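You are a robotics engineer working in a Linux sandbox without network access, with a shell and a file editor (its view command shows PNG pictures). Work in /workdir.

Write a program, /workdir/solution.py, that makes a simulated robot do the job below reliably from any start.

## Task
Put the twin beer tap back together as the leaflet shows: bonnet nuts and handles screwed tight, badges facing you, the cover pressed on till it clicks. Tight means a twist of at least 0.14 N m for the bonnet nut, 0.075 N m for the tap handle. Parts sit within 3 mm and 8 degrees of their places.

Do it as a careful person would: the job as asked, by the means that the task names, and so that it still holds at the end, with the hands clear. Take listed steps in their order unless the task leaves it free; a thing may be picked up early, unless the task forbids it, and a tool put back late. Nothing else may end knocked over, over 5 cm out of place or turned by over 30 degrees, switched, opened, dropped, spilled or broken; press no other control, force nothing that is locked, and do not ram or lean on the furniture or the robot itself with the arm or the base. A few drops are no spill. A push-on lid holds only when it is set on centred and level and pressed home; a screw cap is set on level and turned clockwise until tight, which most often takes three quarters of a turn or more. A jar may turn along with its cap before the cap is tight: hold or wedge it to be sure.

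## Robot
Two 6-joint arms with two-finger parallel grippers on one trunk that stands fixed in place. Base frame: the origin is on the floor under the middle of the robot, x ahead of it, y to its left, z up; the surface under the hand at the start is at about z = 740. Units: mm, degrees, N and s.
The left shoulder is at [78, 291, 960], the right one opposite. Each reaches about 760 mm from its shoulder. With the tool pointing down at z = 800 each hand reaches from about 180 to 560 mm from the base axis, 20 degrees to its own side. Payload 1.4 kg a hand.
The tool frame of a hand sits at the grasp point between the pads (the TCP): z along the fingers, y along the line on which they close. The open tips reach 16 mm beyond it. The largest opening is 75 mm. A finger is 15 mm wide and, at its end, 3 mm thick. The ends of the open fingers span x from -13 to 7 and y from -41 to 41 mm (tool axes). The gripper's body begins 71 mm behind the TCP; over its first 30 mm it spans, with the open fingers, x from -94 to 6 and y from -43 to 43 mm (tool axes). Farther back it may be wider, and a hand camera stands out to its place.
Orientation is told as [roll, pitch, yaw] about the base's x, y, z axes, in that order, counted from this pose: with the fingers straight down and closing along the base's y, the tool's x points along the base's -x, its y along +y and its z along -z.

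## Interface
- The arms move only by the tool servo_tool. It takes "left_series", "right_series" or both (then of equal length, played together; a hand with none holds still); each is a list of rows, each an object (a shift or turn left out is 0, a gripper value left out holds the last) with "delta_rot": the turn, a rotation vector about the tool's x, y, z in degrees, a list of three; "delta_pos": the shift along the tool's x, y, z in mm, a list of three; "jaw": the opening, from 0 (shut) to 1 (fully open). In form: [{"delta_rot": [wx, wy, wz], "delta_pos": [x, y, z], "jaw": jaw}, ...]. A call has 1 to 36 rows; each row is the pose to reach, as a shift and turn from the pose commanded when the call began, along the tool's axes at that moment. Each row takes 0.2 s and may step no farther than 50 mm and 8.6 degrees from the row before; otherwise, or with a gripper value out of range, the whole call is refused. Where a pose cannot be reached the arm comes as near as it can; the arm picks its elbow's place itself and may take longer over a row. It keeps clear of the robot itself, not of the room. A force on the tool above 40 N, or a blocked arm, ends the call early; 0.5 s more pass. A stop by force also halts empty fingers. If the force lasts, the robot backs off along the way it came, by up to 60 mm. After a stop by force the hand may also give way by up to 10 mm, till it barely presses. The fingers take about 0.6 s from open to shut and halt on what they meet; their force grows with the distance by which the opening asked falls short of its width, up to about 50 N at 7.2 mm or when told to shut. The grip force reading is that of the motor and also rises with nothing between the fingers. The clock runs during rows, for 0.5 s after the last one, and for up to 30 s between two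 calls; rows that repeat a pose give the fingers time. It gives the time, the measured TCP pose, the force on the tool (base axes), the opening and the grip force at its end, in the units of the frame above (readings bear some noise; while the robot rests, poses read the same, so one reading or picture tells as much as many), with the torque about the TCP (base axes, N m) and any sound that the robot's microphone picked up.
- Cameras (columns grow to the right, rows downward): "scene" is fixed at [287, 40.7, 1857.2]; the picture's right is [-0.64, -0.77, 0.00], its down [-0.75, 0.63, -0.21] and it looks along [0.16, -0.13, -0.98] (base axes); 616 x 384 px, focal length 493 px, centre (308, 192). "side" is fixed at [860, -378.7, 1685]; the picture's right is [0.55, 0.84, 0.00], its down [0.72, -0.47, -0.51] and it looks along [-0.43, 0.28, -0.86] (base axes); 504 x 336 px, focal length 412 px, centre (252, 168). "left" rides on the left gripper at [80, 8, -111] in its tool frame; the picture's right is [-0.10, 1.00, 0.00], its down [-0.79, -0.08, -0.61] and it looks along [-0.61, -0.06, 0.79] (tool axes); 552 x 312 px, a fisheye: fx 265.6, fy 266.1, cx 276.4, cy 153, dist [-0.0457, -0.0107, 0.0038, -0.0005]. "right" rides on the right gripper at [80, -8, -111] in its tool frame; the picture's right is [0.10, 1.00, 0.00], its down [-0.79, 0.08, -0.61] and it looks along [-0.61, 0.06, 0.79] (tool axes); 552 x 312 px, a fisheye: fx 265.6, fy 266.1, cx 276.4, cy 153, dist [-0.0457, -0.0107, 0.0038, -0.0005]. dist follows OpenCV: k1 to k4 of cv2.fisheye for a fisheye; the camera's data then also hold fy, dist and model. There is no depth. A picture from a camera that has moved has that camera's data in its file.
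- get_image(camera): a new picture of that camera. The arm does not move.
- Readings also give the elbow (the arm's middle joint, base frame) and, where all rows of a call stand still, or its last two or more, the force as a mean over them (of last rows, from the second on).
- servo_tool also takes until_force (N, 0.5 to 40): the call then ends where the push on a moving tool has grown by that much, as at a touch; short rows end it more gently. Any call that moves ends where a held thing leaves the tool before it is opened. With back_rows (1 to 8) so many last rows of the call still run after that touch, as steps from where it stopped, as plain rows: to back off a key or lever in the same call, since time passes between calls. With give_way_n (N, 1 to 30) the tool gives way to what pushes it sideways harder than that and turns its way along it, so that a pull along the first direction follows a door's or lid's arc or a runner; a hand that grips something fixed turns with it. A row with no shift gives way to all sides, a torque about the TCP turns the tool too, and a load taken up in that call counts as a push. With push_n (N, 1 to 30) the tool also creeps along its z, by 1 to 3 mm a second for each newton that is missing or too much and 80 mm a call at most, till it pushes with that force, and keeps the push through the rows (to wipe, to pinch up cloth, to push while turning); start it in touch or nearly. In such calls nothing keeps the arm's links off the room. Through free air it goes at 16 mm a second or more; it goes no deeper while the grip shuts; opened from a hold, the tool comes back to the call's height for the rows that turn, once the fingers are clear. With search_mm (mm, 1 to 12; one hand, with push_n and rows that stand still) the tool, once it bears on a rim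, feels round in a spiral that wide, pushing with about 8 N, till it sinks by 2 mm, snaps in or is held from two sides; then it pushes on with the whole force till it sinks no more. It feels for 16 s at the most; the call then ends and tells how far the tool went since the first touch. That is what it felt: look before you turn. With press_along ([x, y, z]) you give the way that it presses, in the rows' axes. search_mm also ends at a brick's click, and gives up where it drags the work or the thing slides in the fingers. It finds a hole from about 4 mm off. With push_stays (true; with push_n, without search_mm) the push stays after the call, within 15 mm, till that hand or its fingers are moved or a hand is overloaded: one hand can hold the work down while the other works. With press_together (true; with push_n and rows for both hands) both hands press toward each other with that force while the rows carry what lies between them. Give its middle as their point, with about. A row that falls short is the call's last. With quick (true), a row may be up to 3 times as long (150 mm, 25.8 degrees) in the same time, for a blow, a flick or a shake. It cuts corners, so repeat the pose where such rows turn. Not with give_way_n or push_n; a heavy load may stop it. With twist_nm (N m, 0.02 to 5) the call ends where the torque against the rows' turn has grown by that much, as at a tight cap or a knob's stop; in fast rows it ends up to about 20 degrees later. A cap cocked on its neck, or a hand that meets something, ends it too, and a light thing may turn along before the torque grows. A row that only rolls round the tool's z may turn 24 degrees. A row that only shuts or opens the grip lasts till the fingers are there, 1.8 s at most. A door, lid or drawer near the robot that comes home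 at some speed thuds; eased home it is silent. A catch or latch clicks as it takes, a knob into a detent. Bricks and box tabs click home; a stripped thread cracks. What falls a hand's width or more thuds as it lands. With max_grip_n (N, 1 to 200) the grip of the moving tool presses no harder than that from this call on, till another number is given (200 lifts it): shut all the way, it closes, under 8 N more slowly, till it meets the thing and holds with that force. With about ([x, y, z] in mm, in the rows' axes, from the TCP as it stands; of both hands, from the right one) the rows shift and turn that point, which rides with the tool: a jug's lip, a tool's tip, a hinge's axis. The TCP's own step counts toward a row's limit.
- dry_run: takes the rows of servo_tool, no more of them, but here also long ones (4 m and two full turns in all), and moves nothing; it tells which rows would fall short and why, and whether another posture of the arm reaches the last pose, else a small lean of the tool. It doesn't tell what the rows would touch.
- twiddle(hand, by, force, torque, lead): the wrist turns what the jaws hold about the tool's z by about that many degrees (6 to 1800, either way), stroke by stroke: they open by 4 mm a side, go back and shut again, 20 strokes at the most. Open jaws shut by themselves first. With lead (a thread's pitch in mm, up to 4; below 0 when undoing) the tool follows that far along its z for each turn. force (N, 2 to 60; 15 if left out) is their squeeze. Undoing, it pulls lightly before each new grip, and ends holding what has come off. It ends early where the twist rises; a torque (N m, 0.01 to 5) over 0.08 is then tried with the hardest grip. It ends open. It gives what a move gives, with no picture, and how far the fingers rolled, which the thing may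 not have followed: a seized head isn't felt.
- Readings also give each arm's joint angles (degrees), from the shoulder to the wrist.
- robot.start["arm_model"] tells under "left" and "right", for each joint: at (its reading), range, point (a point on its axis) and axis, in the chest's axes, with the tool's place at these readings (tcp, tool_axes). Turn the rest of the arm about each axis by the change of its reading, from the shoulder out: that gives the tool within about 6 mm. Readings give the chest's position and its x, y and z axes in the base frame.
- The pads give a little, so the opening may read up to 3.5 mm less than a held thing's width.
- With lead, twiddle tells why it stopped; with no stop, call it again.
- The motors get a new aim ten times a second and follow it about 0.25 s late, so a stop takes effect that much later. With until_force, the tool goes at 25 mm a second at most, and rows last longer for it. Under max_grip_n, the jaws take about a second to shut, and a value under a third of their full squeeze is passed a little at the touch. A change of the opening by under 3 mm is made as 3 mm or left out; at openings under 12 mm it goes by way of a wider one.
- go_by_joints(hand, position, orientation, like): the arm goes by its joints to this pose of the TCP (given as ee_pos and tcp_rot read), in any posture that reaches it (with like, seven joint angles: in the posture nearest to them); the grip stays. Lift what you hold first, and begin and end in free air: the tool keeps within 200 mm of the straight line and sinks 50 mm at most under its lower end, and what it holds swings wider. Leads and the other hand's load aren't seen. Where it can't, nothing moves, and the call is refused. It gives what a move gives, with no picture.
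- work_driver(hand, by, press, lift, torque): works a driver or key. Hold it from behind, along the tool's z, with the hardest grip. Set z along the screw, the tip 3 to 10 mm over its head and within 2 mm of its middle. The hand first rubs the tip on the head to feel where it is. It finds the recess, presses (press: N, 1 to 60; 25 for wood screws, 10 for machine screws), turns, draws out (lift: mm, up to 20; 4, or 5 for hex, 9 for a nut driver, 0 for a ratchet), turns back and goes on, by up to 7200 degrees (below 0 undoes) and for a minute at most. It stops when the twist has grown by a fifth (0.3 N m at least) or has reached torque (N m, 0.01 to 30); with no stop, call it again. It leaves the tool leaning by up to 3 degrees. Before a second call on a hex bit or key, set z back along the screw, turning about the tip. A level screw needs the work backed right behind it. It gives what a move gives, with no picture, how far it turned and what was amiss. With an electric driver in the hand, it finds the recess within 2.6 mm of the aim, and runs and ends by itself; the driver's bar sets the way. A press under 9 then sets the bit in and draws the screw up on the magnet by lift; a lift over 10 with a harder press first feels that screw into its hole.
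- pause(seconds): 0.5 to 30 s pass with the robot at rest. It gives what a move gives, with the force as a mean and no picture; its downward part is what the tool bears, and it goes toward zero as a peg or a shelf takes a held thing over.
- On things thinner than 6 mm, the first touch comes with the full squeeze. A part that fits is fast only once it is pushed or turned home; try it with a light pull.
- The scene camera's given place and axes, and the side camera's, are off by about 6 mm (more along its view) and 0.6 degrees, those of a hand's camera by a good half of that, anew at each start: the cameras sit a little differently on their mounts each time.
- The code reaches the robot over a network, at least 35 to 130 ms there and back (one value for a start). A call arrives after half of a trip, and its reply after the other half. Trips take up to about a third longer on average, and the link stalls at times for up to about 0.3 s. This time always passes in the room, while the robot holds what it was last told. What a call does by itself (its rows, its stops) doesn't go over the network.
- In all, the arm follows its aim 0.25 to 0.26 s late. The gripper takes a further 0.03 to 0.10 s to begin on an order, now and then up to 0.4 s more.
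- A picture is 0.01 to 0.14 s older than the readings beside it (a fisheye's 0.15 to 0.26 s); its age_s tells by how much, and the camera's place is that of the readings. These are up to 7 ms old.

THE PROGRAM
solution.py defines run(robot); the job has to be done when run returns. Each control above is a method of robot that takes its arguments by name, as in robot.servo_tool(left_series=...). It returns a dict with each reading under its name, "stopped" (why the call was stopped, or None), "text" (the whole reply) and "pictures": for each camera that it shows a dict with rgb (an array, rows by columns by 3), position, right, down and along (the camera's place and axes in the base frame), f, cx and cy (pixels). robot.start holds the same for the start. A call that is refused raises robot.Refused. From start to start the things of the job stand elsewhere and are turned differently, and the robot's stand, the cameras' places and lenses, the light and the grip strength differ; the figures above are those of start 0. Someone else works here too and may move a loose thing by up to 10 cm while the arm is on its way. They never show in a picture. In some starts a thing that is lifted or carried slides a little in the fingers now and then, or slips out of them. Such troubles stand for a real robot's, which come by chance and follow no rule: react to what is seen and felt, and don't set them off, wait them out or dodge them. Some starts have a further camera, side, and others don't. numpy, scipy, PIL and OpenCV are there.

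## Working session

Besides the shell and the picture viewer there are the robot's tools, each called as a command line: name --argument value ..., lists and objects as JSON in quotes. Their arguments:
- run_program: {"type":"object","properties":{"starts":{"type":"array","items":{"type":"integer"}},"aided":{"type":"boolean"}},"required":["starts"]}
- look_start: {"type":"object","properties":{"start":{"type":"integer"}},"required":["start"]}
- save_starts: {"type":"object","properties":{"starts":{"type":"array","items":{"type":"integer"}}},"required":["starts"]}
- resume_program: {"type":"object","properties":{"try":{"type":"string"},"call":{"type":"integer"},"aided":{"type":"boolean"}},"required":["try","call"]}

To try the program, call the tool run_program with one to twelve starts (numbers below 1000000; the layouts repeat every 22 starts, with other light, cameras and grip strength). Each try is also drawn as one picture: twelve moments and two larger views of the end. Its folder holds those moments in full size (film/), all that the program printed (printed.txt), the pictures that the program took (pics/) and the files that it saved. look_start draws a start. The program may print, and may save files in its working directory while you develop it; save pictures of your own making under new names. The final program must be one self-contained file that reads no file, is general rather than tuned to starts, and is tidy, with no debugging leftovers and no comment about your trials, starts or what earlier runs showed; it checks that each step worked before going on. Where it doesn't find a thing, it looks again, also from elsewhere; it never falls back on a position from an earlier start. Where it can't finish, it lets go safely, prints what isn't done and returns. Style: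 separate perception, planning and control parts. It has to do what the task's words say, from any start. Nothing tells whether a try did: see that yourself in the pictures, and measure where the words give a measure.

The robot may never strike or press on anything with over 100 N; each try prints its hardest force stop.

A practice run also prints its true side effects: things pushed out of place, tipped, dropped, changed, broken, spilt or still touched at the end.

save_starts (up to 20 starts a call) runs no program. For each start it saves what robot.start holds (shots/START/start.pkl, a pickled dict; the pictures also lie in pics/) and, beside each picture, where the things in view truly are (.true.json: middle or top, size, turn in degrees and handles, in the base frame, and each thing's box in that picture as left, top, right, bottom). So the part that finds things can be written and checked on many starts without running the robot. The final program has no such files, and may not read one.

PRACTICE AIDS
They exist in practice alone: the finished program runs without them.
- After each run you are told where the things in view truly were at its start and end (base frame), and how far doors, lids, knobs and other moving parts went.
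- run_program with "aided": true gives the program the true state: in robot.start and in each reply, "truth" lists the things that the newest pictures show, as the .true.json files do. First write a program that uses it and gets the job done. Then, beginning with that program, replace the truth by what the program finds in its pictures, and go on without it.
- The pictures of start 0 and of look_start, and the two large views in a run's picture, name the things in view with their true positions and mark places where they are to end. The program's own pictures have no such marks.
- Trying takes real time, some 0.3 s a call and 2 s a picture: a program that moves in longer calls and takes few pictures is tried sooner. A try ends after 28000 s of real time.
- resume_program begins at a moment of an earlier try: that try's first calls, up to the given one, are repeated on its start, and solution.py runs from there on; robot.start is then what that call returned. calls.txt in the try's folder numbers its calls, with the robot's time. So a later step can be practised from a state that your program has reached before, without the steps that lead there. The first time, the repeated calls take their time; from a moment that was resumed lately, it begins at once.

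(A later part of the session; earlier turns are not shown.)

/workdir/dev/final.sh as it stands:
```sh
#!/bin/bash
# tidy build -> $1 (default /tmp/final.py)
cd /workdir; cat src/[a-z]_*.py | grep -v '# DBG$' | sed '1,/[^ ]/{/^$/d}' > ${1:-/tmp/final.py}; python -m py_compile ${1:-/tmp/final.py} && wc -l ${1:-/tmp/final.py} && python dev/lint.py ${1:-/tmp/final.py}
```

```bash
cd /workdir; dev/final.sh /workdir/solution.py; ls src; wc -l src/*; grep -n "^def \|^class \|    def " src/*.py | awk -F: '{print $1":"$2":"$3}' | cut -c1-110
```

```text
3018 /workdir/solution.py
unused globals []
unused attributes []
unknown attributes ['Refused', 'as_rotvec', 'equations', 'from_matrix', 'get_image', 'pause', 'servo_tool', 'start']
unused local edges ['_eye']
long lines []
a_geometry.py
b_models.py
c_fit.py
d_survey.py
e_parts.py
m_paths.py
n_grasps.py
p_arm.py
q_cell.py
r_carry.py
s_fasten.py
t_job.py
z_run.py
   339 src/a_geometry.py
   160 src/b_models.py
   263 src/c_fit.py
   440 src/d_survey.py
   267 src/e_parts.py
   168 src/m_paths.py
   383 src/n_grasps.py
   188 src/p_arm.py
   234 src/q_cell.py
   292 src/r_carry.py
   130 src/s_fasten.py
   175 src/t_job.py
    21 src/z_run.py
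  3060 total
src/a_geometry.py:35:def first(items)
src/a_geometry.py:39:def unit(v)
src/a_geometry.py:44:def norm(v)
src/a_geometry.py:48:def cross(a, b)
src/a_geometry.py:52:def rotation(vector)
src/a_geometry.py:57:def turn_of(matrix)
src/a_geometry.py:62:def rx(a)
src/a_geometry.py:67:def ry(a)
src/a_geometry.py:72:def rz(a)
src/a_geometry.py:77:def heading(v)
src/a_geometry.py:81:def angle(a, b)
src/a_geometry.py:85:def swing(a, b)
src/a_geometry.py:93:class Pose
src/a_geometry.py:98:    def __init__(self, p=(0, 0, 0), R=np.eye(3))
src/a_geometry.py:101:    def __matmul__(self, other)
src/a_geometry.py:104:    def __call__(self, points)
src/a_geometry.py:108:    def inv(self)
src/a_geometry.py:112:    def axis(self)
src/a_geometry.py:115:    def shifted(self, shift)
src/a_geometry.py:118:    def turned(self, R, about=None)
src/a_geometry.py:122:    def toward(self, other, share)
src/a_geometry.py:126:def leaning(yaw, lean)
src/a_geometry.py:136:def opposite(side)
src/a_geometry.py:140:def sign_of(side)
src/a_geometry.py:144:def shoulder(side)
src/a_geometry.py:148:def arm_chain(q, side)
src/a_geometry.py:160:def forward(q, side)
src/a_geometry.py:164:def inverse(pose, side)
src/a_geometry.py:182:def jacobian(q, side, point)
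src/a_geometry.py:189:def joint_room(q)
src/a_geometry.py:194:def hull_planes(points)
src/a_geometry.py:199:def circle(count)
src/a_geometry.py:204:def line_points(a, b, step)
src/a_geometry.py:209:class Box
src/a_geometry.py:212:    def __init__(self, low, high, step=4.0, solid=True, top_only=False)
src/a_geometry.py:221:    def edges(self, _eye)
src/a_geometry.py:225:class Turned
src/a_geometry.py:228:    def __init__(self, profile, pose=Pose(), step=2.5, smooth=(), solid=True)
src/a_geometry.py:246:    def edges(self, eye)
src/a_geometry.py:269:def rod(radius, low, high, pose=Pose(), **options)
src/a_geometry.py:273:class Solids
src/a_geometry.py:276:    def __init__(self, solids)
src/a_geometry.py:281:    def distance(self, points)
src/a_geometry.py:288:    def hide(self, points, eye, shrink=0.3)
src/a_geometry.py:299:def moved_solids(solids, pose)
src/a_geometry.py:307:class Fixed
src/a_geometry.py:310:    def __init__(self, shape, pose)
src/a_geometry.py:314:    def edges(self, eye)
src/a_geometry.py:319:class Shape
src/a_geometry.py:322:    def __init__(self, *pieces)
src/a_geometry.py:330:    def edges(self, pose, eye)
src/a_geometry.py:337:    def at(self, pose)
src/b_models.py:11:def on_table(x, y, yaw)
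src/b_models.py:15:def tap_shape()
src/b_models.py:37:def board_shape(s)
src/b_models.py:52:class Kind
src/b_models.py:57:    def __init__(self, name, shape, radius, height)
src/b_models.py:62:class LooseKind(Kind)
src/b_models.py:65:    def __init__(self, name, profile, looks, colour, smooth=(), either_way=False)
src/b_models.py:81:    def radius_at(self, z)
src/b_models.py:103:def racked(kind, side)
src/b_models.py:118:def seat_of(kind, side)
src/b_models.py:125:def stand(margin)
src/b_models.py:141:def finger_outline(width)
src/b_models.py:151:def finger_hulls(width)
src/b_models.py:158:def hand_solids(width)
src/c_fit.py:15:def look_up(image, uv)
src/c_fit.py:23:class Picture
src/c_fit.py:26:    def __init__(self, name, data)
src/c_fit.py:49:    def smoothed(self)
src/c_fit.py:53:    def tones(self)
src/c_fit.py:61:    def differs_from(self, other)
src/c_fit.py:66:    def colour(self, name)
src/c_fit.py:73:    def _bend(self, t)
src/c_fit.py:77:    def lens(self, points)
src/c_fit.py:87:    def pixels(self, points)
src/c_fit.py:90:    def rays(self, uv)
src/c_fit.py:100:    def at_height(self, uv, z)
src/c_fit.py:104:    def scale_at(self, point)
src/c_fit.py:108:    def clarity(self, points)
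src/c_fit.py:113:    def cover(self, points, margin, mask=None)
src/c_fit.py:122:    def cover_solids(self, solids)
src/c_fit.py:128:    def cover_balls(self, balls)
src/c_fit.py:134:    def directed_edges(self)
src/c_fit.py:143:    def edge_maps(self, blur)
src/c_fit.py:148:    def edge_strength(self, uv, normals)
src/c_fit.py:156:class Outline
src/c_fit.py:159:    def __init__(self, picture, points, tangents, pose, weight=1.0, masked=True)
src/c_fit.py:171:    def profiles(self, reach, step)
src/c_fit.py:176:    def edges_near(self, reach)
src/c_fit.py:185:def twist_between(a, b)
src/c_fit.py:190:def linearised(poses_of, outlines_of, x)
src/c_fit.py:199:def edge_doubt(poses_of, outlines_of, mean, covariance)
src/c_fit.py:205:def search_edges(poses_of, outlines_of, mean, covariance, effort=1.0)
src/c_fit.py:226:def fit_edges(poses_of, outlines_of, mean, information, spreads, start=None)
src/c_fit.py:257:def information_of(*deviations)
src/c_fit.py:261:def nudged_pose(pose, x)
src/d_survey.py:7:def grid(xs, ys, z)
src/d_survey.py:24:def places_on_table(pictures, look, yaws, allowed=lambda places
src/d_survey.py:32:    def match(tries)
src/d_survey.py:59:def find_mount(shots, given)
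src/d_survey.py:79:def share_of(support)
src/d_survey.py:83:def shrunk(seen, size, middle)
src/d_survey.py:88:def slots(sizes)
src/d_survey.py:93:class Survey
src/d_survey.py:109:    def __init__(self)
src/d_survey.py:116:    def state(self, name, x=None)
src/d_survey.py:119:    def pose(self, name, x=None)
src/d_survey.py:125:    def frame(self, hand, x=None)
src/d_survey.py:129:    def held(self)
src/d_survey.py:133:    def _fade(self, side, shares, deviations)
src/d_survey.py:140:    def moved(self, side, joints)
src/d_survey.py:145:    def strained(self, side, scale)
src/d_survey.py:149:    def _offsets(self, joints, error)
src/d_survey.py:155:    def _base(side, error)
src/d_survey.py:158:    def tool(self, side, joints, x=None)
src/d_survey.py:163:    def joints_for(self, side, pose)
src/d_survey.py:169:    def joint_room(self, side, joints)
src/d_survey.py:173:    def camera(self, picture, x=None)
src/d_survey.py:178:    def place(self, picture)
src/d_survey.py:183:    def solids(self)
src/d_survey.py:187:    def ground(self, points)
src/d_survey.py:196:    def find_walls(self, pictures)
src/d_survey.py:209:    def find_bare_mat(self, pictures)
src/d_survey.py:217:    def _mat_votes(pictures, points)
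src/d_survey.py:225:    def find_tap(self, pictures, fixed)
src/d_survey.py:240:    def find_leaflet(self, pictures)
src/d_survey.py:254:    def find_board(self, side, pictures)
src/d_survey.py:262:    def find_others(self, pictures)
src/d_survey.py:271:    def reset(self, name, state, deviations)
src/d_survey.py:278:    def loosen(self, name, deviations)
src/d_survey.py:282:    def jolt(self, points)
src/d_survey.py:288:    def loosen_grip(self, deviations, sinking=0.0)
src/d_survey.py:296:    def follow(self, shape, pose, deviations)
src/d_survey.py:302:    def mount(self, kind, side)
src/d_survey.py:306:    def _slopes(self, measure)
src/d_survey.py:310:    def hand_over(self, hand)
src/d_survey.py:312:        def relative(x)
src/d_survey.py:320:    def observe(self, measure, deviations)
src/d_survey.py:327:    def _problem(self, pictures, names, others=())
src/d_survey.py:336:        def poses_of(values)
src/d_survey.py:344:        def outlines_of(_, poses)
src/d_survey.py:354:    def _update(self, active, values, information)
src/d_survey.py:361:    def align(self, pictures, least_fit)
src/d_survey.py:371:    def _fit(self, picture, names, others=())
src/d_survey.py:382:    def improve(self, picture, names=("tap",), others=())
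src/d_survey.py:396:    def refind(self, guesses, pictures, others)
src/d_survey.py:409:    def check_hold(self, picture, fresh, carried)
src/e_parts.py:7:class Part
src/e_parts.py:10:    def __init__(self, kind, pose, match=1.0, guided=False)
src/e_parts.py:14:    def middle(self)
src/e_parts.py:18:    def tilt(self)
src/e_parts.py:22:    def merit(self)
src/e_parts.py:26:    def flipped(self)
src/e_parts.py:30:    def surface(self)
src/e_parts.py:33:    def propped(self, solids)
src/e_parts.py:39:    def solids(self)
src/e_parts.py:42:    def hulls(self)
src/e_parts.py:46:class Sight
src/e_parts.py:49:    def __init__(self, picture, survey, hulls)
src/e_parts.py:60:    def lighter_than_plate(self)
src/e_parts.py:67:    def evidence(self, colour)
src/e_parts.py:79:    def worth(self, point, colour)
src/e_parts.py:85:def frames_along(axes)
src/e_parts.py:90:def part_at(kind, middle, axis, match=0.0)
src/e_parts.py:94:def match_poses(kind, sights, middles, axes)
src/e_parts.py:120:def colour_share(part, pictures)
src/e_parts.py:131:def top_is_light(ring, pictures)
src/e_parts.py:137:def rest_poses(kind, survey, tries, leaning)
src/e_parts.py:148:def resting_tilts(kind)
src/e_parts.py:157:def guess_poses(kind, sights, survey, near, spread, count=500)
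src/e_parts.py:181:def colour_spots(sights, survey, kind, limit)
src/e_parts.py:209:def overlap(a, b)
src/e_parts.py:214:def find_parts(sights, survey, kinds, limit=14)
src/e_parts.py:221:def fit_part(part, sights, survey)
src/e_parts.py:227:    def pose_at(x)
src/e_parts.py:230:    def poses_of(x)
src/e_parts.py:234:    def outlines_of(x, poses)
src/e_parts.py:254:def measure_part(kind, near, sights, survey)
src/m_paths.py:12:def finger_balls(width)
src/m_paths.py:24:def palm_balls(side)
src/m_paths.py:31:def link_balls(joints, side)
src/m_paths.py:38:def upper_arm_balls(joints, side)
src/m_paths.py:43:def placed(balls, pose)
src/m_paths.py:47:def arms_gaps(balls, others)
src/m_paths.py:53:def parked_balls(side)
src/m_paths.py:58:class Room
src/m_paths.py:64:    def __init__(self, solids, balls=np.zeros((0, 4)), setbacks=())
src/m_paths.py:67:    def gaps(self, balls)
src/m_paths.py:72:    def gap(self, balls)
src/m_paths.py:76:def joint_way(a, b)
src/m_paths.py:80:def between(a, b, step)
src/m_paths.py:85:def find_path(start, goal, gaps_at, side, margin, count)
src/m_paths.py:92:    def spare(joints)
src/m_paths.py:96:    def clear(a, b)
src/m_paths.py:134:def rows_along(corners, side)
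src/m_paths.py:147:def viewpoints(survey, side, room, target, wish, blockers, earlier)
src/n_grasps.py:11:class Grasp
src/n_grasps.py:17:    def __init__(self, height, R, width, cost=0.0, pinch=TIP_PINCH, centred=((0, 0, -10), (
src/n_grasps.py:22:def grasps_of(kind, step=10)
src/n_grasps.py:40:def spare_grasps_of(kind)
src/n_grasps.py:50:def symmetries_of(kind, flips, step)
src/n_grasps.py:60:def line_through(legs)
src/n_grasps.py:66:class WaysOut
src/n_grasps.py:71:    def __init__(self, part, room, rise, lying)
src/n_grasps.py:74:    def gap(self, offset)
src/n_grasps.py:77:    def free(self, legs)
src/n_grasps.py:85:    def toward(self, back, access)
src/n_grasps.py:99:class Hold
src/n_grasps.py:102:    def __init__(self, side, grasp, tool, access, opening, legs, cost)
src/n_grasps.py:107:class Reach
src/n_grasps.py:110:    def __init__(self, survey, side, room)
src/n_grasps.py:113:    def arm_gap(self, tool, joints)
src/n_grasps.py:118:    def posture(self, tool)
src/n_grasps.py:131:    def finger_gap(self, tool, opening)
src/n_grasps.py:134:    def along(self, tool, legs, opening)
src/n_grasps.py:141:    def blind(self, grasp, tool, offset)
src/n_grasps.py:146:    def way_in(self, grasp, tool, length, slanting)
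src/n_grasps.py:158:    def hold(self, grasp, tool, ways, tilt=0.0)
src/n_grasps.py:173:    def holds(self, part, grasps, rise, lying, tilt=0.0, step=10)
src/n_grasps.py:189:    def leeway(self, tool)
src/n_grasps.py:195:    def touches(self, part)
src/n_grasps.py:202:        def grasp_with(turn, lean, roll, x, y)
src/n_grasps.py:218:    def rake(self, touch, part, way)
src/n_grasps.py:226:    def drag_end(self, pick, end)
src/n_grasps.py:237:    def from_above(self, place, pinch, width, sweep)
src/n_grasps.py:255:class Route
src/n_grasps.py:258:    def __init__(self, cost=np.inf, pick=None, place=None, purpose="fit")
src/n_grasps.py:262:def cost_of(option)
src/n_grasps.py:266:def cheapest(routes)
src/n_grasps.py:270:def pairs(picks, places, purpose)
src/n_grasps.py:276:class Routes
src/n_grasps.py:281:    def __init__(self, survey, sides, room, part, side)
src/n_grasps.py:290:    def best(self, may_rest)
src/n_grasps.py:298:    def aside(self)
src/n_grasps.py:305:    def to_seat(self, part)
src/n_grasps.py:309:    def to_table(self, grasps, limit, step=10)
src/n_grasps.py:327:    def after_drag(self, shift)
src/n_grasps.py:344:    def by_dragging(self)
src/n_grasps.py:364:def free_spots(survey, room, kind, hand, count=4)
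src/n_grasps.py:378:def rest_choices(part, spot)
src/p_arm.py:7:class Trouble(Exception)
src/p_arm.py:11:class Astray(Trouble)
src/p_arm.py:15:class Hopeless(Trouble)
src/p_arm.py:19:class Arm
src/p_arm.py:26:    def __init__(self, robot, side, survey)
src/p_arm.py:33:    def read(self, reply)
src/p_arm.py:45:    def pose(self)
src/p_arm.py:48:    def hand(self, width)
src/p_arm.py:52:    def body(self)
src/p_arm.py:58:    def send(self, aims, opening=None, **options)
src/p_arm.py:76:    def plan(self, goal, room, width)
src/p_arm.py:80:        def gaps_at(joints)
src/p_arm.py:94:    def travel(self, goal, room, opening=None)
src/p_arm.py:107:    def settle(self)
src/p_arm.py:114:    def reaches(self, pose)
src/p_arm.py:117:    def joints_for(self, pose)
src/p_arm.py:123:    def aim_for(self, pose, push=None, point=None)
src/p_arm.py:131:    def glide(self, pose, step=12.0, opening=None, **options)
src/p_arm.py:139:    def withdraw(self, start, offset)
src/p_arm.py:145:    def measured_lag(self)
src/p_arm.py:148:    def move(self, pose, within=2.0, step=12.0)
src/p_arm.py:161:    def grip(self, opening, force=200)
src/p_arm.py:164:    def back_off(self)
src/p_arm.py:173:    def picture(self)
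src/q_cell.py:10:class Cell
src/q_cell.py:13:    def __init__(self, robot)
src/q_cell.py:21:    def clutter(self, without=None)
src/q_cell.py:25:    def other(self, arm)
src/q_cell.py:28:    def room(self, arm)
src/q_cell.py:31:    def room_to_plan(self, without=None)
src/q_cell.py:34:    def mishaps_at(self, part)
src/q_cell.py:37:    def park(self, arm, turn=0)
src/q_cell.py:42:    def picture(self, camera)
src/q_cell.py:55:    def view(self, target, wish, arms=None, blockers=(), earlier=())
src/q_cell.py:69:    def find_tap(self)
src/q_cell.py:80:    def stock_boards(self)
src/q_cell.py:86:    def calibrate(self, arm)
src/q_cell.py:107:    def look_round(self)
src/q_cell.py:131:    def sights(self, pictures)
src/q_cell.py:135:    def take_stock(self, pictures, kinds)
src/q_cell.py:145:    def close_views(self, part)
src/q_cell.py:157:    def inspect(self, guess, least=0.62)
src/q_cell.py:182:    def look_at(self, places)
src/q_cell.py:197:    def find_racked(self, kind, side)
src/q_cell.py:212:    def find(self, kind, side, wanted, lost_at=None)
src/r_carry.py:10:class Carry
src/r_carry.py:17:    def __init__(self, cell, part, route, fussy)
src/r_carry.py:25:    def aim_at(self, base, place)
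src/r_carry.py:31:    def pose(self)
src/r_carry.py:35:    def holding(self)
src/r_carry.py:38:    def look(self, fresh=False, carried=False, unseen=0.0)
src/r_carry.py:51:    def approach(self, pictures)
src/r_carry.py:72:    def drag(self, pictures)
src/r_carry.py:85:    def take(self, pictures)
src/r_carry.py:107:    def tool_for(self, pose)
src/r_carry.py:119:    def seat(self)
src/r_carry.py:123:    def height(self)
src/r_carry.py:126:    def station(self, height, ahead=0.0, tilt=0.0, across=0.0)
src/r_carry.py:132:    def bring(self)
src/r_carry.py:136:    def hover(self, *station, within=1.2)
src/r_carry.py:145:    def stroke(self, keys)
src/r_carry.py:155:    def drag_in(self, edge, tilt, lead, across, sway=3.0, pull=4.0)
src/r_carry.py:166:    def work_down(self, height, sway=2.0, rows=24, ahead=0.0, across=0.0)
src/r_carry.py:174:    def lift_to(self, height)
src/r_carry.py:178:    def pass_edge(self, edge, ahead, across)
src/r_carry.py:192:    def fingers_on_rim(self, edge)
src/r_carry.py:198:    def aside(self)
src/r_carry.py:202:    def lower(self, height, slack)
src/r_carry.py:211:    def insert(self)
src/r_carry.py:234:    def set_down(self)
src/r_carry.py:239:    def give_up(self, side)
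src/r_carry.py:251:    def put_back(self, side)
src/r_carry.py:265:    def lay_down(self)
src/r_carry.py:283:    def release(self)
src/s_fasten.py:7:class Fastening
src/s_fasten.py:10:    def __init__(self, cell, kind, side)
src/s_fasten.py:15:    def seat(self)
src/s_fasten.py:18:    def tool(self, height, turn=0.0)
src/s_fasten.py:22:    def look(self)
src/s_fasten.py:28:    def look_again(self)
src/s_fasten.py:33:    def come(self, grip_height, pinch, opening, sweeps)
src/s_fasten.py:53:    def press(self)
src/s_fasten.py:74:    def arc(self, start, end, height, sink=0.0)
src/s_fasten.py:79:    def turn(self)
src/s_fasten.py:83:    def screw(self)
src/s_fasten.py:111:    def go_back(self, end, height, opening)
src/s_fasten.py:116:    def resists(self, height, opening, force, torque)
src/t_job.py:10:class Job
src/t_job.py:17:    def __init__(self, cell)
src/t_job.py:21:    def routes(self, part, side)
src/t_job.py:24:    def follow(self, part, pictures, route, fussy)
src/t_job.py:49:    def make_room(self, points, wanted=None)
src/t_job.py:61:    def move_part(self, kind, side, may_rest, fussy)
src/t_job.py:83:    def sits_askew(self, kind, side, fussy)
src/t_job.py:88:    def check_seat(self, kind, side, fussy)
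src/t_job.py:119:    def let_go(self, side)
src/t_job.py:139:    def fasten(self, kind, side)
src/t_job.py:145:    def fit(self, kind, side)
src/t_job.py:170:    def work(self)
src/z_run.py:3:def run(robot)
```

```bash
cd /workdir; cat src/b_models.py src/e_parts.py | grep -v '# DBG$'
```

```text
# ----------------------------------------------------------------------------
# Models: the tap, the boards, the parts and the hands (mm)
# ----------------------------------------------------------------------------

TABLE, PLATE_TOP, BOARD_TOP = 740.0, 6.0, 10.0
NECK_X, TAP_Y, NECK_TOP, BOSS_TOP, SOCKET_TOP = -75.0, 70.0, 98.0, 102.8, 102.2


def on_table(x, y, yaw):
    return Pose((x, y, TABLE), rz(yaw))


def tap_shape():
    """The bare tap. Its frame lies on the table under the brass boss; the spouts point along -x."""
    pieces = [Box((-56, -110, 0), (40, 110, PLATE_TOP - 0.4), 6, top_only=True),
              Turned([(0, -105), (19.9, -105), (23.8, -101), (23.8, 101), (19.9, 105), (0, 105)],
                     Pose((0, 0, 61.8), rx(90)), 5, smooth=(1, 4)),
              Turned([(21.7, 77), (21.7, 95.7), (17.2, 95.7)]),
              Turned([(17.2, 95.7), (17.2, BOSS_TOP), (0, BOSS_TOP)], step=2)]
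    for s in (1, -1):
        y = s * TAP_Y
        barrel, neck = Pose((0, y, 61.8), ry(90)), Pose((NECK_X, y, 0))
        pieces += [Box((-20, s * 28.5, PLATE_TOP - 0.4), (20, s * 43.7, 47)),
                   Box((-8.9, y - 11.6, 62), (8.9, y + 11.6, SOCKET_TOP), 2.5),
                   Box((-3.4, y - 6.6, SOCKET_TOP - 1), (3.4, y + 6.6, SOCKET_TOP), 2, solid=False, top_only=True),
                   Turned([(0, -39.2), (15, -39.2), (17.6, -36.6), (17.6, -10), (0, -10)], barrel, 4, smooth=(1,)),
                   Turned([(0, -101), (10.2, -101), (13.4, -97.8), (13.4, -10), (0, -10)], barrel, 3),
                   rod(6.5, -133, -100, barrel, step=None), rod(6, 14.6, 50, Pose((-127.2, y, 0)), step=4),
                   Turned([(12.3, 62), (12.3, 88.5), (0, 88.5)], neck, smooth=(1,)),
                   Turned([(12.3, 88.5), (12.8, 88.5), (12.8, NECK_TOP), (9.4, NECK_TOP), (9.4, 95)], neck, 2)]
        pieces += [rod(4.7, PLATE_TOP - 0.4, PLATE_TOP + 2.5, Pose((x, s * 98, 0)), step=None) for x in (-44, 28)]
    return Shape(*pieces)


def board_shape(s):
    """A parts board; s is 1 for the one on the left. The blocks stand on the far side, +x."""
    return Shape(Box((-75, -115, 0), (75, 115, BOARD_TOP), 7), Box((27, -14, BOARD_TOP), (53, 14, 38)),
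                 Box((33.5, -75 * s - 15, BOARD_TOP), (46.5, -75 * s + 15, 26)),
                 rod(3, BOARD_TOP, 20, Pose((40, 75 * s, 0)), step=None))


TAP = tap_shape()
BOARDS = {"left": board_shape(1), "right": board_shape(-1)}
LEAFLET_FACE = Fixed(Shape(Box((0, -212, -2), (305, 212, 0), 5, top_only=True)), Pose(R=ry(-60)))
LEAFLET = np.array([(x, y, z) for x, z in ((-4, 0), (150, 270), (190, 270), (190, 0)) for y in (-218, 218)])

OWN, OTHER, UNSURE, MIRROR = 1, -1, 0, 2


class Kind:
    """A kind of part. Its frame lies at its foot, with z along its axis."""

    either_way = False

    def __init__(self, name, shape, radius, height):
        self.name, self.shape, self.radius, self.height = name, shape, radius, height
        self.points = np.concatenate(shape.hulls) - UP * height / 2


class LooseKind(Kind):
    """A turned part that may lie anywhere. `looks` tells how each stretch of its profile shows `colour`."""

    def __init__(self, name, profile, looks, colour, smooth=(), either_way=False):
        body = Turned(profile, step=1.5, smooth=smooth)
        super().__init__(name, Shape(body), *body.profile.max(0))
        self.body, self.colour, self.either_way = body, colour, either_way
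        self.spread = max(7.0, self.height / 5)
        step, patches = math.sqrt(self.radius * (self.radius + self.height) / 22), []
        for start, run, (outward, upward), look in zip(body.profile, body.runs, body.normals, looks):
            rows = max(1, round(norm(run) / step))
            for r, z in start + run * ((np.arange(rows) + 0.5) / rows)[:, None]:
                ring = circle(max(6, round(2 * np.pi * r / step)))
                area = 2 * np.pi * r * norm(run) / rows / len(ring)
                patches += [np.r_[way * r + UP * (z - self.height / 2), way * outward + UP * upward, area, look] for way in ring]
        patches = np.array(patches, np.float32)
        self.points, self.normals, self.areas, self.looks = patches[:, :3], patches[:, 3:6], patches[:, 6], patches[:, 7]
        self.lopsided = (self.points[self.looks > 0, 2].min() + self.points[self.looks > 0, 2].max()) / 2

    def radius_at(self, z):
        outer = self.body.profile[self.body.profile[:, 0] > 0.6 * self.radius]
        return float(np.interp(z, outer[:, 1], outer[:, 0]))


COVER = LooseKind("cover", [(0, 0), (21.8, 0), (21.8, 10.8), (18.8, 14), (0, 14)], [OWN] * 4, "grey")
SEAT_RING = LooseKind("seat ring", [(0, 0), (5.3, 0), (8.9, 0), (8.9, 11.8), (5.3, 11.8), (0, 11.8)],
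                      [UNSURE, OWN, OWN, OWN, UNSURE], "white", either_way=True)
FRICTION_RING = LooseKind("friction ring", [(0, 0), (4.3, 0), (10.3, 0), (10.3, 8.5), (4.3, 8.5), (0, 8.5)],
                          [UNSURE, OWN, OWN, OWN, UNSURE], "red", either_way=True)
NUT = LooseKind("bonnet nut", [(0, 0), (13.7, 0), (17, 0), (17, 32.8), (15, 35), (5, 35), (0, 35)],
                [OWN, MIRROR, MIRROR, MIRROR, MIRROR, UNSURE], "grey")
HANDLE = LooseKind("handle", [(0, 0), (4.3, 0), (8.15, 0), (8.15, 16.5), (7.6, 16.5), (11.25, 81), (7, 85), (0, 86)],
                   [UNSURE, UNSURE, OTHER, UNSURE, OWN, OWN, OWN], "black", smooth=(4, 5, 6))
LOOSE_KINDS = (COVER, SEAT_RING, FRICTION_RING, NUT, HANDLE)
LEVER = Kind("ball lever", Shape(Box((-5, -2.2, 0), (5, 2.2, 25), 1.5),
                                 Turned([(0, 24), (6, 24), (7, 28), (9, 28), (9, 32), (3.5, 32), (3.5, 60), (3.9, 60),
                                         (3.9, 71), (3, 72), (0, 72)], step=1.5, smooth=(1, 2, 6, 7, 8))), 9, 72)
BADGE = Kind("badge", Shape(Box((-2.5, -6, 0), (2.5, 6, 18), 1.0),
                            rod(25, -4, 4, Pose((0, 0, 42), ry(90)), step=2.0)), 25, 67)


def racked(kind, side):
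    """Where a lever or a badge stands on its board."""
    return Pose((40, 0, 12)) if kind is LEVER else Pose((40, -75 * sign_of(side), BOARD_TOP))


SEAT_HEIGHTS = {COVER: 96.0, SEAT_RING: 93.2, LEVER: 79.2, FRICTION_RING: 113.8, NUT: 92.0, HANDLE: 139.0, BADGE: 86.5}
STEM_TOP = SEAT_HEIGHTS[LEVER] + LEVER.height
ENTRY_HEIGHTS = {COVER: BOSS_TOP, SEAT_RING: NECK_TOP, LEVER: SEAT_HEIGHTS[SEAT_RING] + SEAT_RING.height,
                 FRICTION_RING: STEM_TOP, NUT: STEM_TOP, HANDLE: STEM_TOP, BADGE: SOCKET_TOP}
TOO_HIGH = {COVER: 4.0, SEAT_RING: 3.0, LEVER: 3.0, FRICTION_RING: 5.0, NUT: 8.0, HANDLE: 9.0, BADGE: 3.0}
RACK_DEPTHS, RACK_LEANS = {LEVER: 26.0, BADGE: 16.0}, {LEVER: (0,), BADGE: (0, 6, -6)}
ENTRY_TILTS = {COVER: -5.0, SEAT_RING: 8.0, LEVER: 8.0}
THREAD_LENGTH, THREAD_PITCH, LEVER_PLAY = 4.2, 1.4, 14.0


def seat_of(kind, side):
    """Where a part belongs, in the tap's frame."""
    y = 0.0 if kind is COVER else TAP_Y * sign_of(side)
    return Pose((0.0 if kind in (COVER, BADGE) else NECK_X, y, SEAT_HEIGHTS[kind]))


@lru_cache
def stand(margin):
    """The solids of the robot's own trunk and shoulders, grown by a margin."""
    shoulders = [rod(72 + margin, -100, 55 + margin, Pose(shoulder(side)), step=None).solids[0] for side in SIDES]
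    return Box((-400, -440 - margin, 0), (160 + margin, 440 + margin, 865 + margin), None).solids + shoulders


FINGER_TIP, PADS = 16.3, np.array([0.0, 0.0, 9.0])
PAD_FACE = np.array([(x, 0.0, z) for z, slope in ((16, -4), (9, -9), (2, -15), (-5, -21)) for x in np.linspace(slope, 6, 5)])
FINGER_BACK = np.array([[5.9, 3.3, 16.3], [6.0, 3.9, 10.4], [6.2, 5.3, 2.4], [6.3, 6.5, -5.6], [6.5, 8.1, -13.6],
                        [6.7, 12.1, -23.6], [6.9, 16.0, -33.6], [7.1, 19.9, -43.6]])
FINGER_SLOPE = np.array([[-6.2, -0.4, 10.4], [-15.5, 0.0, 2.4], [-24.8, 0.5, -8.6], [-37.4, 1.3, -23.6],
                         [-50.2, 2.0, -38.6]])
FINGER_LEVELS = np.array([[16.3, -4.0, 6.0, 3.3], [2.4, -15.5, 6.2, 5.3], [-13.6, -29.0, 6.5, 8.1],
                          [-42.0, -56.0, 7.0, 19.6], [-54.0, -92.0, 7.0, 26.0], [-71.0, -94.0, 7.0, 26.0]])


def finger_outline(width):
    """Edge points and tangents of both fingers that show in the hand's own camera."""
    lines = []
    for chain in (FINGER_BACK, FINGER_SLOPE, np.array([[5.9, 0.0, FINGER_TIP], [5.9, 3.0, FINGER_TIP]])):
        for s in (1, -1):
            corners = (chain + [0, width / 2, 0]) * [1, s, 1]
            lines += [line_points(a, b, min(2.0, norm(b - a) / 3)) for a, b in zip(corners, corners[1:])]
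    return [np.concatenate(part) for part in zip(*lines)]


def finger_hulls(width):
    """The corners of the convex pieces of both fingers, in the tool frame."""
    return [np.array([(x, s * (width / 2 + y), z) for z, slope, back, thick in levels
                      for x, y in ((slope, 0), (back, 0), (back, thick), (slope, 0.6 * thick))])
            for s in (1, -1) for levels in zip(FINGER_LEVELS, FINGER_LEVELS[1:])]


def hand_solids(width):
    """The fingers and the palm in the tool frame."""
    return Box((-94, -50, -101), (8, 50, -69)).solids + [hull_planes(hull) for hull in finger_hulls(width)]


# ----------------------------------------------------------------------------
# Perception: the loose parts
# ----------------------------------------------------------------------------

class Part:
    """A part, where it is, and how well it matched the pictures there. A guided one can only be lifted straight up."""

    def __init__(self, kind, pose, match=1.0, guided=False):
        self.kind, self.pose, self.match, self.guided, self.still = kind, pose, match, guided, True

    @property
    def middle(self):
        return self.pose((0, 0, self.kind.height / 2))

    @property
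    def tilt(self):
        return angle(self.pose.axis, UP)

    @property
    def merit(self):
        """The match, raised for a large part, which is less likely to match by chance."""
        return self.match + 0.0015 * (self.kind.height + self.kind.radius)

    def flipped(self):
        return Part(self.kind, self.pose @ Pose((0, 0, self.kind.height), rx(180)), self.match)

    @property
    def surface(self):
        return self.middle + self.kind.points @ self.pose.R.T

    def propped(self, solids):
        """Whether it rests on something on both sides of its middle."""
        gaps = np.minimum(self.surface[:, 2] - TABLE, solids.distance(self.surface))
        offsets = (self.surface[gaps < max(gaps.min(), 0) + 2] - self.middle) @ unit(self.pose.axis * [1, 1, 0])
        return offsets.min() < 0 < offsets.max()

    def solids(self):
        return self.kind.shape.at(self.pose)

    def hulls(self):
        return [self.pose(hull) for hull in self.kind.shape.hulls]


class Sight:
    """A picture as evidence for parts: +1 where it has their colour, -1 where not, 0 where it cannot tell."""

    def __init__(self, picture, survey, hulls):
        self.picture, self.maps = picture, {}
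        self.plain, self.off_necks, self.off_plate = picture.free.copy(), picture.free.copy(), np.ones_like(picture.free)
        plate, *tap = map(survey.pose("tap"), survey.shapes["tap"].hulls)
        for hull in tap + list(hulls) + [survey.leaflet]:
            picture.cover(hull, 1, self.plain)
        picture.cover(plate, 1, self.off_plate)
        self.plate_scale = picture.scale_at(plate.mean(0))
        for side in SIDES:
            picture.cover((survey.pose("tap") @ seat_of(FRICTION_RING, side))(FRICTION_RING.shape.hulls[0]), 3, self.off_necks)

    def lighter_than_plate(self):
        """How clearly, from 0 to 1, each pixel is lighter than the tap's steel plate round it."""
        lightness, on_plate = self.picture.tones[..., 2], self.plain * (1 - self.off_plate) * self.picture.colour("white")
        size = (int(np.clip(45 * self.plate_scale, 9, 91)),) * 2
        level = cv2.blur(lightness * on_plate, size) / (cv2.blur(on_plate, size) + 1e-3)
        return np.clip((lightness - level) / 0.1, 0, 1)

    def evidence(self, colour):
        """The evidence, and beside it its weight."""
        if colour not in self.maps:
            likeness = self.picture.colour(colour)
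            if colour == "white":
                likeness = likeness * np.maximum(self.off_plate, self.lighter_than_plate())
            weight = self.plain * self.off_plate if colour == "grey" else self.plain
            if colour == "red":
                weight = np.maximum(weight, (likeness > 0.5) * self.off_necks)
            self.maps = {colour: np.dstack([(2 * likeness - 1) * weight, weight]).astype(np.float32)}
        return self.maps[colour]

    def worth(self, point, colour):
        """How much the picture can tell of a part at this point."""
        weight = look_up(self.evidence(colour), self.picture.pixels(point + 12 * circle(8)))[:, 1].mean()
        return weight * self.picture.clarity(point)


def frames_along(axes):
    across = unit(np.cross(np.where(np.abs(axes[:, 2:]) < 0.99, UP, EY), axes))
    return np.stack([across, np.cross(axes, across), axes], -1)


def part_at(kind, middle, axis, match=0.0):
    return Part(kind, Pose(middle - axis * kind.height / 2, frames_along(axis[None])[0]), match)


def match_poses(kind, sights, middles, axes):
    """How much more, from -1 to 1, the pictures show a part's colour within each pose's outline than round it."""
    frames = frames_along(axes).transpose(0, 2, 1).astype(np.float32)
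    points, normals = middles[:, None].astype(np.float32) + kind.points @ frames, kind.normals @ frames
    sums = np.zeros((2, len(middles), 2))
    for sight in sights:
        picture, evidence = sight.picture, sight.evidence(kind.colour)
        view = unit(picture.camera.p - middles)
        facing = np.einsum("nmi,ni->nm", normals, view.astype(np.float32))
        skyward = 2 * facing * normals[..., 2] > view[:, 2:] + 0.1
        shares = np.maximum(facing, 0) * kind.areas * np.where(kind.looks == MIRROR, np.where(skyward, 1, -0.5), kind.looks)
        shares /= np.maximum(shares, 0).sum(1, keepdims=True) + 1e-6
        seen = look_up(evidence, picture.pixels(points))
        sideways = unit(np.cross(axes, view) + 1e-6)
        ways = circle(12)[:, :2] @ np.stack([sideways, np.cross(view, sideways)], 1)
        along = np.einsum("nki,ni->nk", ways, axes)[..., None]
        ends = np.where(np.abs(along) < 1e-3, 0, np.sign(along)) * axes[:, None] * kind.height / 2
        rim = unit(ways - along * axes[:, None]) * kind.radius + ways * (2 + 1.5 / picture.scale_at(middles[0]))
        halo = look_up(evidence, picture.pixels(middles[:, None] + ends + rim))
        worth = picture.clarity(middles[0])
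        sums[0] += worth * np.einsum("nm,nmi->ni", np.maximum(shares, 0), seen)
        sums[1] += worth * (np.einsum("nm,nmi->ni", np.maximum(-shares, 0), seen) + halo.mean(1))
    inside, outside = sums[..., 0] / (sums[..., 1] + 0.07)
    return (inside - outside) / 2


def colour_share(part, pictures):
    """How much of the outside of a part has its colour, as far as the pictures have a free view of that place."""
    kind, coloured, seen = part.kind, 0.0, 1e-6
    for picture in pictures:
        uv = picture.pixels(part.surface)
        facing = np.maximum(kind.normals @ part.pose.R.T @ unit(picture.camera.p - part.middle), 0)
        weights = facing * kind.areas * (kind.looks == OWN) * look_up(picture.free, uv)
        coloured, seen = coloured + weights @ look_up(picture.colour(kind.colour), uv), seen + weights.sum()
    return coloured / seen


def top_is_light(ring, pictures):
    """Whether the top of a seat ring at this pose is light all round in some picture. An empty steel neck is patchy."""
    top = ring(7.3 * circle(16) + SEAT_RING.height * UP)
    return any(np.percentile(look_up(picture.tones[..., 2], picture.pixels(top)), 15) > 0.15 for picture in pictures)


def rest_poses(kind, survey, tries, leaning):
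    """The middles and axes of a part set down as in each (x, y, tilt, bearing). Only a leaning one can rest on its rim."""
    tilt, bearing = np.radians(tries[:, 2:4]).T
    axes = np.stack([np.sin(tilt) * np.cos(bearing), np.sin(tilt) * np.sin(bearing), np.cos(tilt)], 1)
    outline = np.concatenate([circle(8) * kind.radius_at(z) + UP * (z - kind.height / 2)
                              for z in np.linspace(0, kind.height, 2 + int(kind.height // 25))])
    footing = 1.0 if leaning else np.array([0.4, 0.4, 1.0])
    points = tries[:, None, :3] * [1, 1, 0] + outline @ frames_along(axes).transpose(0, 2, 1) * footing
    return np.column_stack([tries[:, :2], (survey.ground(points) - points[..., 2]).max(1)]), axes


def resting_tilts(kind):
    """The tilts at which a part lies still by itself, and the range in which it may lean on something."""
    if kind is HANDLE:
        return [87.0], (70, 104)
    if kind is COVER:
        return [0.0], (8, 35)
    return [0.0, 90.0], (10, 75 if kind.height < 20 else 110)


def guess_poses(kind, sights, survey, near, spread, count=500):
    """For each way of resting, the part near a point that best matches the pictures; the best one first."""
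    sights = sorted(sights, key=lambda sight: -sight.worth(near, kind.colour))[:4]
    random, found = np.random.default_rng(0), []
    still, leaning_range = resting_tilts(kind)
    for low, high in [(tilt, tilt) for tilt in still] + [leaning_range]:
        size = count if high else count // 3
        tries = np.column_stack([near[:2] + random.normal(0, spread, (size, 2)), random.uniform(low, high, size),
                                 random.uniform(0, 360, size)])
        for scale in (1.0, 0.5, 0.25, None):
            middles, axes = rest_poses(kind, survey, tries, low < high)
            scores = match_poses(kind, sights, middles, axes)
            order = np.argsort(-scores)
            if scale is None or scores[order[0]] < 0.2:
                break
            best = tries[order[:10]]
            turned = best + np.column_stack([2 * kind.lopsided * axes[order[:10], :2], np.zeros(10), np.full(10, 180)])
            steps = random.normal(0, scale, (size // 30 * 10, 4)) * [0.4 * spread, 0.4 * spread, 10, 15]
            tries = np.concatenate([best, turned, best.repeat(size // 30, 0) + steps])
            tries[:, 2] = np.clip(tries[:, 2], low, high)
        found.append(part_at(kind, middles[order[0]], axes[order[0]], scores[order[0]] - (0.05 if low < high else 0.0)))
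    return sorted(found, key=lambda part: -part.match)


def colour_spots(sights, survey, kind, limit):
    """Points where the pictures agree on a patch of a part's colour, no wider than the part, on mat, board or plate."""
    xs, ys = np.arange(110.0, 900, 4), np.arange(-780.0, 780, 4)
    points = np.array(grid(xs, ys, 0)).reshape(len(xs), len(ys), 3)
    points[..., 2] = survey.ground(points) + (28 if kind is NUT else 8)
    total = backing = weights = 0
    for sight in sights:
        picture = sight.picture
        uv, worth = picture.pixels(points), np.minimum(picture.clarity(points), 1.0)
        seen = look_up(sight.evidence(kind.colour), uv)
        total, weights = total + worth * seen[..., 0], weights + worth * seen[..., 1]
        ground = picture.colour("mat") + picture.colour("wood") + 1 - sight.off_plate
        backing = backing + worth * seen[..., 1] * look_up(ground, uv)
    agreed = cv2.morphologyEx(np.float32(total / (weights + 0.15)), cv2.MORPH_CLOSE, np.ones((3, 3)))
    agreed = cv2.GaussianBlur(agreed, (0, 0), 1.0)
    wider = cv2.getStructuringElement(cv2.MORPH_ELLIPSE, (2 * round(kind.radius / 4) + 5,) * 2)
    on_table_top = cv2.blur(backing, (21, 21)) > 0.3 * cv2.blur(weights, (21, 21))
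    on_table_top &= Solids(survey.solids() + stand(12)).distance(points.reshape(-1, 3)).reshape(agreed.shape) > 0
    on_table_top &= np.hypot(points[..., 0] - shoulder("left")[0], np.abs(points[..., 1]) - shoulder("left")[1]) < 780
    scores = np.where(on_table_top & (agreed > 0), agreed - cv2.morphologyEx(agreed, cv2.MORPH_OPEN, wider), 0)
    spots = []
    while len(spots) < limit and scores.max() > 0.1:
        i, j = np.unravel_index(np.argmax(scores), scores.shape)
        spots.append(points[i, j])
        scores[max(i - 5, 0):i + 6, max(j - 5, 0):j + 6] = 0
    return spots


def overlap(a, b):
    """Whether two guesses claim the same place."""
    return min(Solids(a.solids()).distance([b.middle])[0], Solids(b.solids()).distance([a.middle])[0]) < 4


def find_parts(sights, survey, kinds, limit=14):
    """Likely places of parts of these kinds, the best first."""
    guesses = [guess_poses(kind, sights, survey, spot, kind.spread, 300)[0]
               for kind in kinds for spot in colour_spots(sights, survey, kind, limit)]
    return sorted((guess for guess in guesses if guess.match > 0.3), key=lambda part: -part.merit)


def fit_part(part, sights, survey):
    """The part moved so that its edges lie on those in the pictures, with a match that also counts the edges."""
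    kind, pictures, blockers = part.kind, [sight.picture for sight in sights], Solids(survey.solids())
    middle, lift = Pose(part.middle, part.pose.R), Pose((0, 0, -kind.height / 2))
    still = min(abs(part.tilt - tilt) for tilt in resting_tilts(kind)[0] + [180]) < 0.1

    def pose_at(x):
        return middle.shifted(x[:3]) @ Pose(R=rotation([x[3], x[4], 0])) @ lift

    def poses_of(x):
        return [(picture.camera @ Pose(R=rotation([*x[5 + 2 * k:7 + 2 * k], 0]))).inv @ pose_at(x)
                for k, picture in enumerate(pictures)]

    def outlines_of(x, poses):
        found = []
        for picture, seen in zip(pictures, poses):
            points, tangents = kind.shape.edges(seen, np.zeros(3))
            keep = ~blockers.hide(pose_at(x)(points), picture.camera.p, 1.0)
            found.append(Outline(picture, points[keep], tangents[keep], seen))
        return found

    turns = [12, 12] if not still else [1, 1] if abs(part.pose.axis[2]) > 0.9 else [1.5, 12]
    prior = information_of([4, 4, 0.4 if still else 3], turns, [0.3, 0.3] * len(pictures))
    problem = poses_of, outlines_of, np.zeros(len(prior))
    x, _, support = fit_edges(*problem, prior, (2.5, 2, 1.4, 1, 0.8), search_edges(*problem, np.linalg.inv(prior), 0.2))
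    fitted = Part(kind, pose_at(x))
    colour = match_poses(kind, sights, fitted.middle[None], fitted.pose.axis[None])[0]
    oddness = (0.0 if still else 0.03 if fitted.propped(blockers) else 0.09) + 0.04 * (fitted.tilt > 105)
    fitted.match, fitted.still = (colour + share_of(support)) / 2 - oddness, still
    return fitted


def measure_part(kind, near, sights, survey):
    """The part of this kind near a point that fits close pictures best."""
    guesses = guess_poses(kind, sights, survey, near, kind.spread)
    if kind is NUT:
        guesses += [guess.flipped() for guess in guesses if guess.tilt > 45 or guess.tilt < 1]
    fits = [fit_part(guess, sights, survey) for guess in guesses if guess.match > 0.2]
    if kind.either_way and 0.55 < max([fit.match for fit in fits], default=0) < 0.78:
        # The outline of a ring tells little of how it lies, so its edges are tried from many sides.
        for tilt, turn in ((25, 360), (50, 360), (90, 180)):
            tries = np.array([(*guesses[0].middle[:2], tilt, bearing) for bearing in range(0, turn, 45)])
            fits += [fit_part(part_at(kind, middle, axis), sights, survey)
                     for middle, axis in zip(*rest_poses(kind, survey, tries, tilt < 90))]
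    return max(fits, key=lambda part: part.match, default=guesses[0])
```

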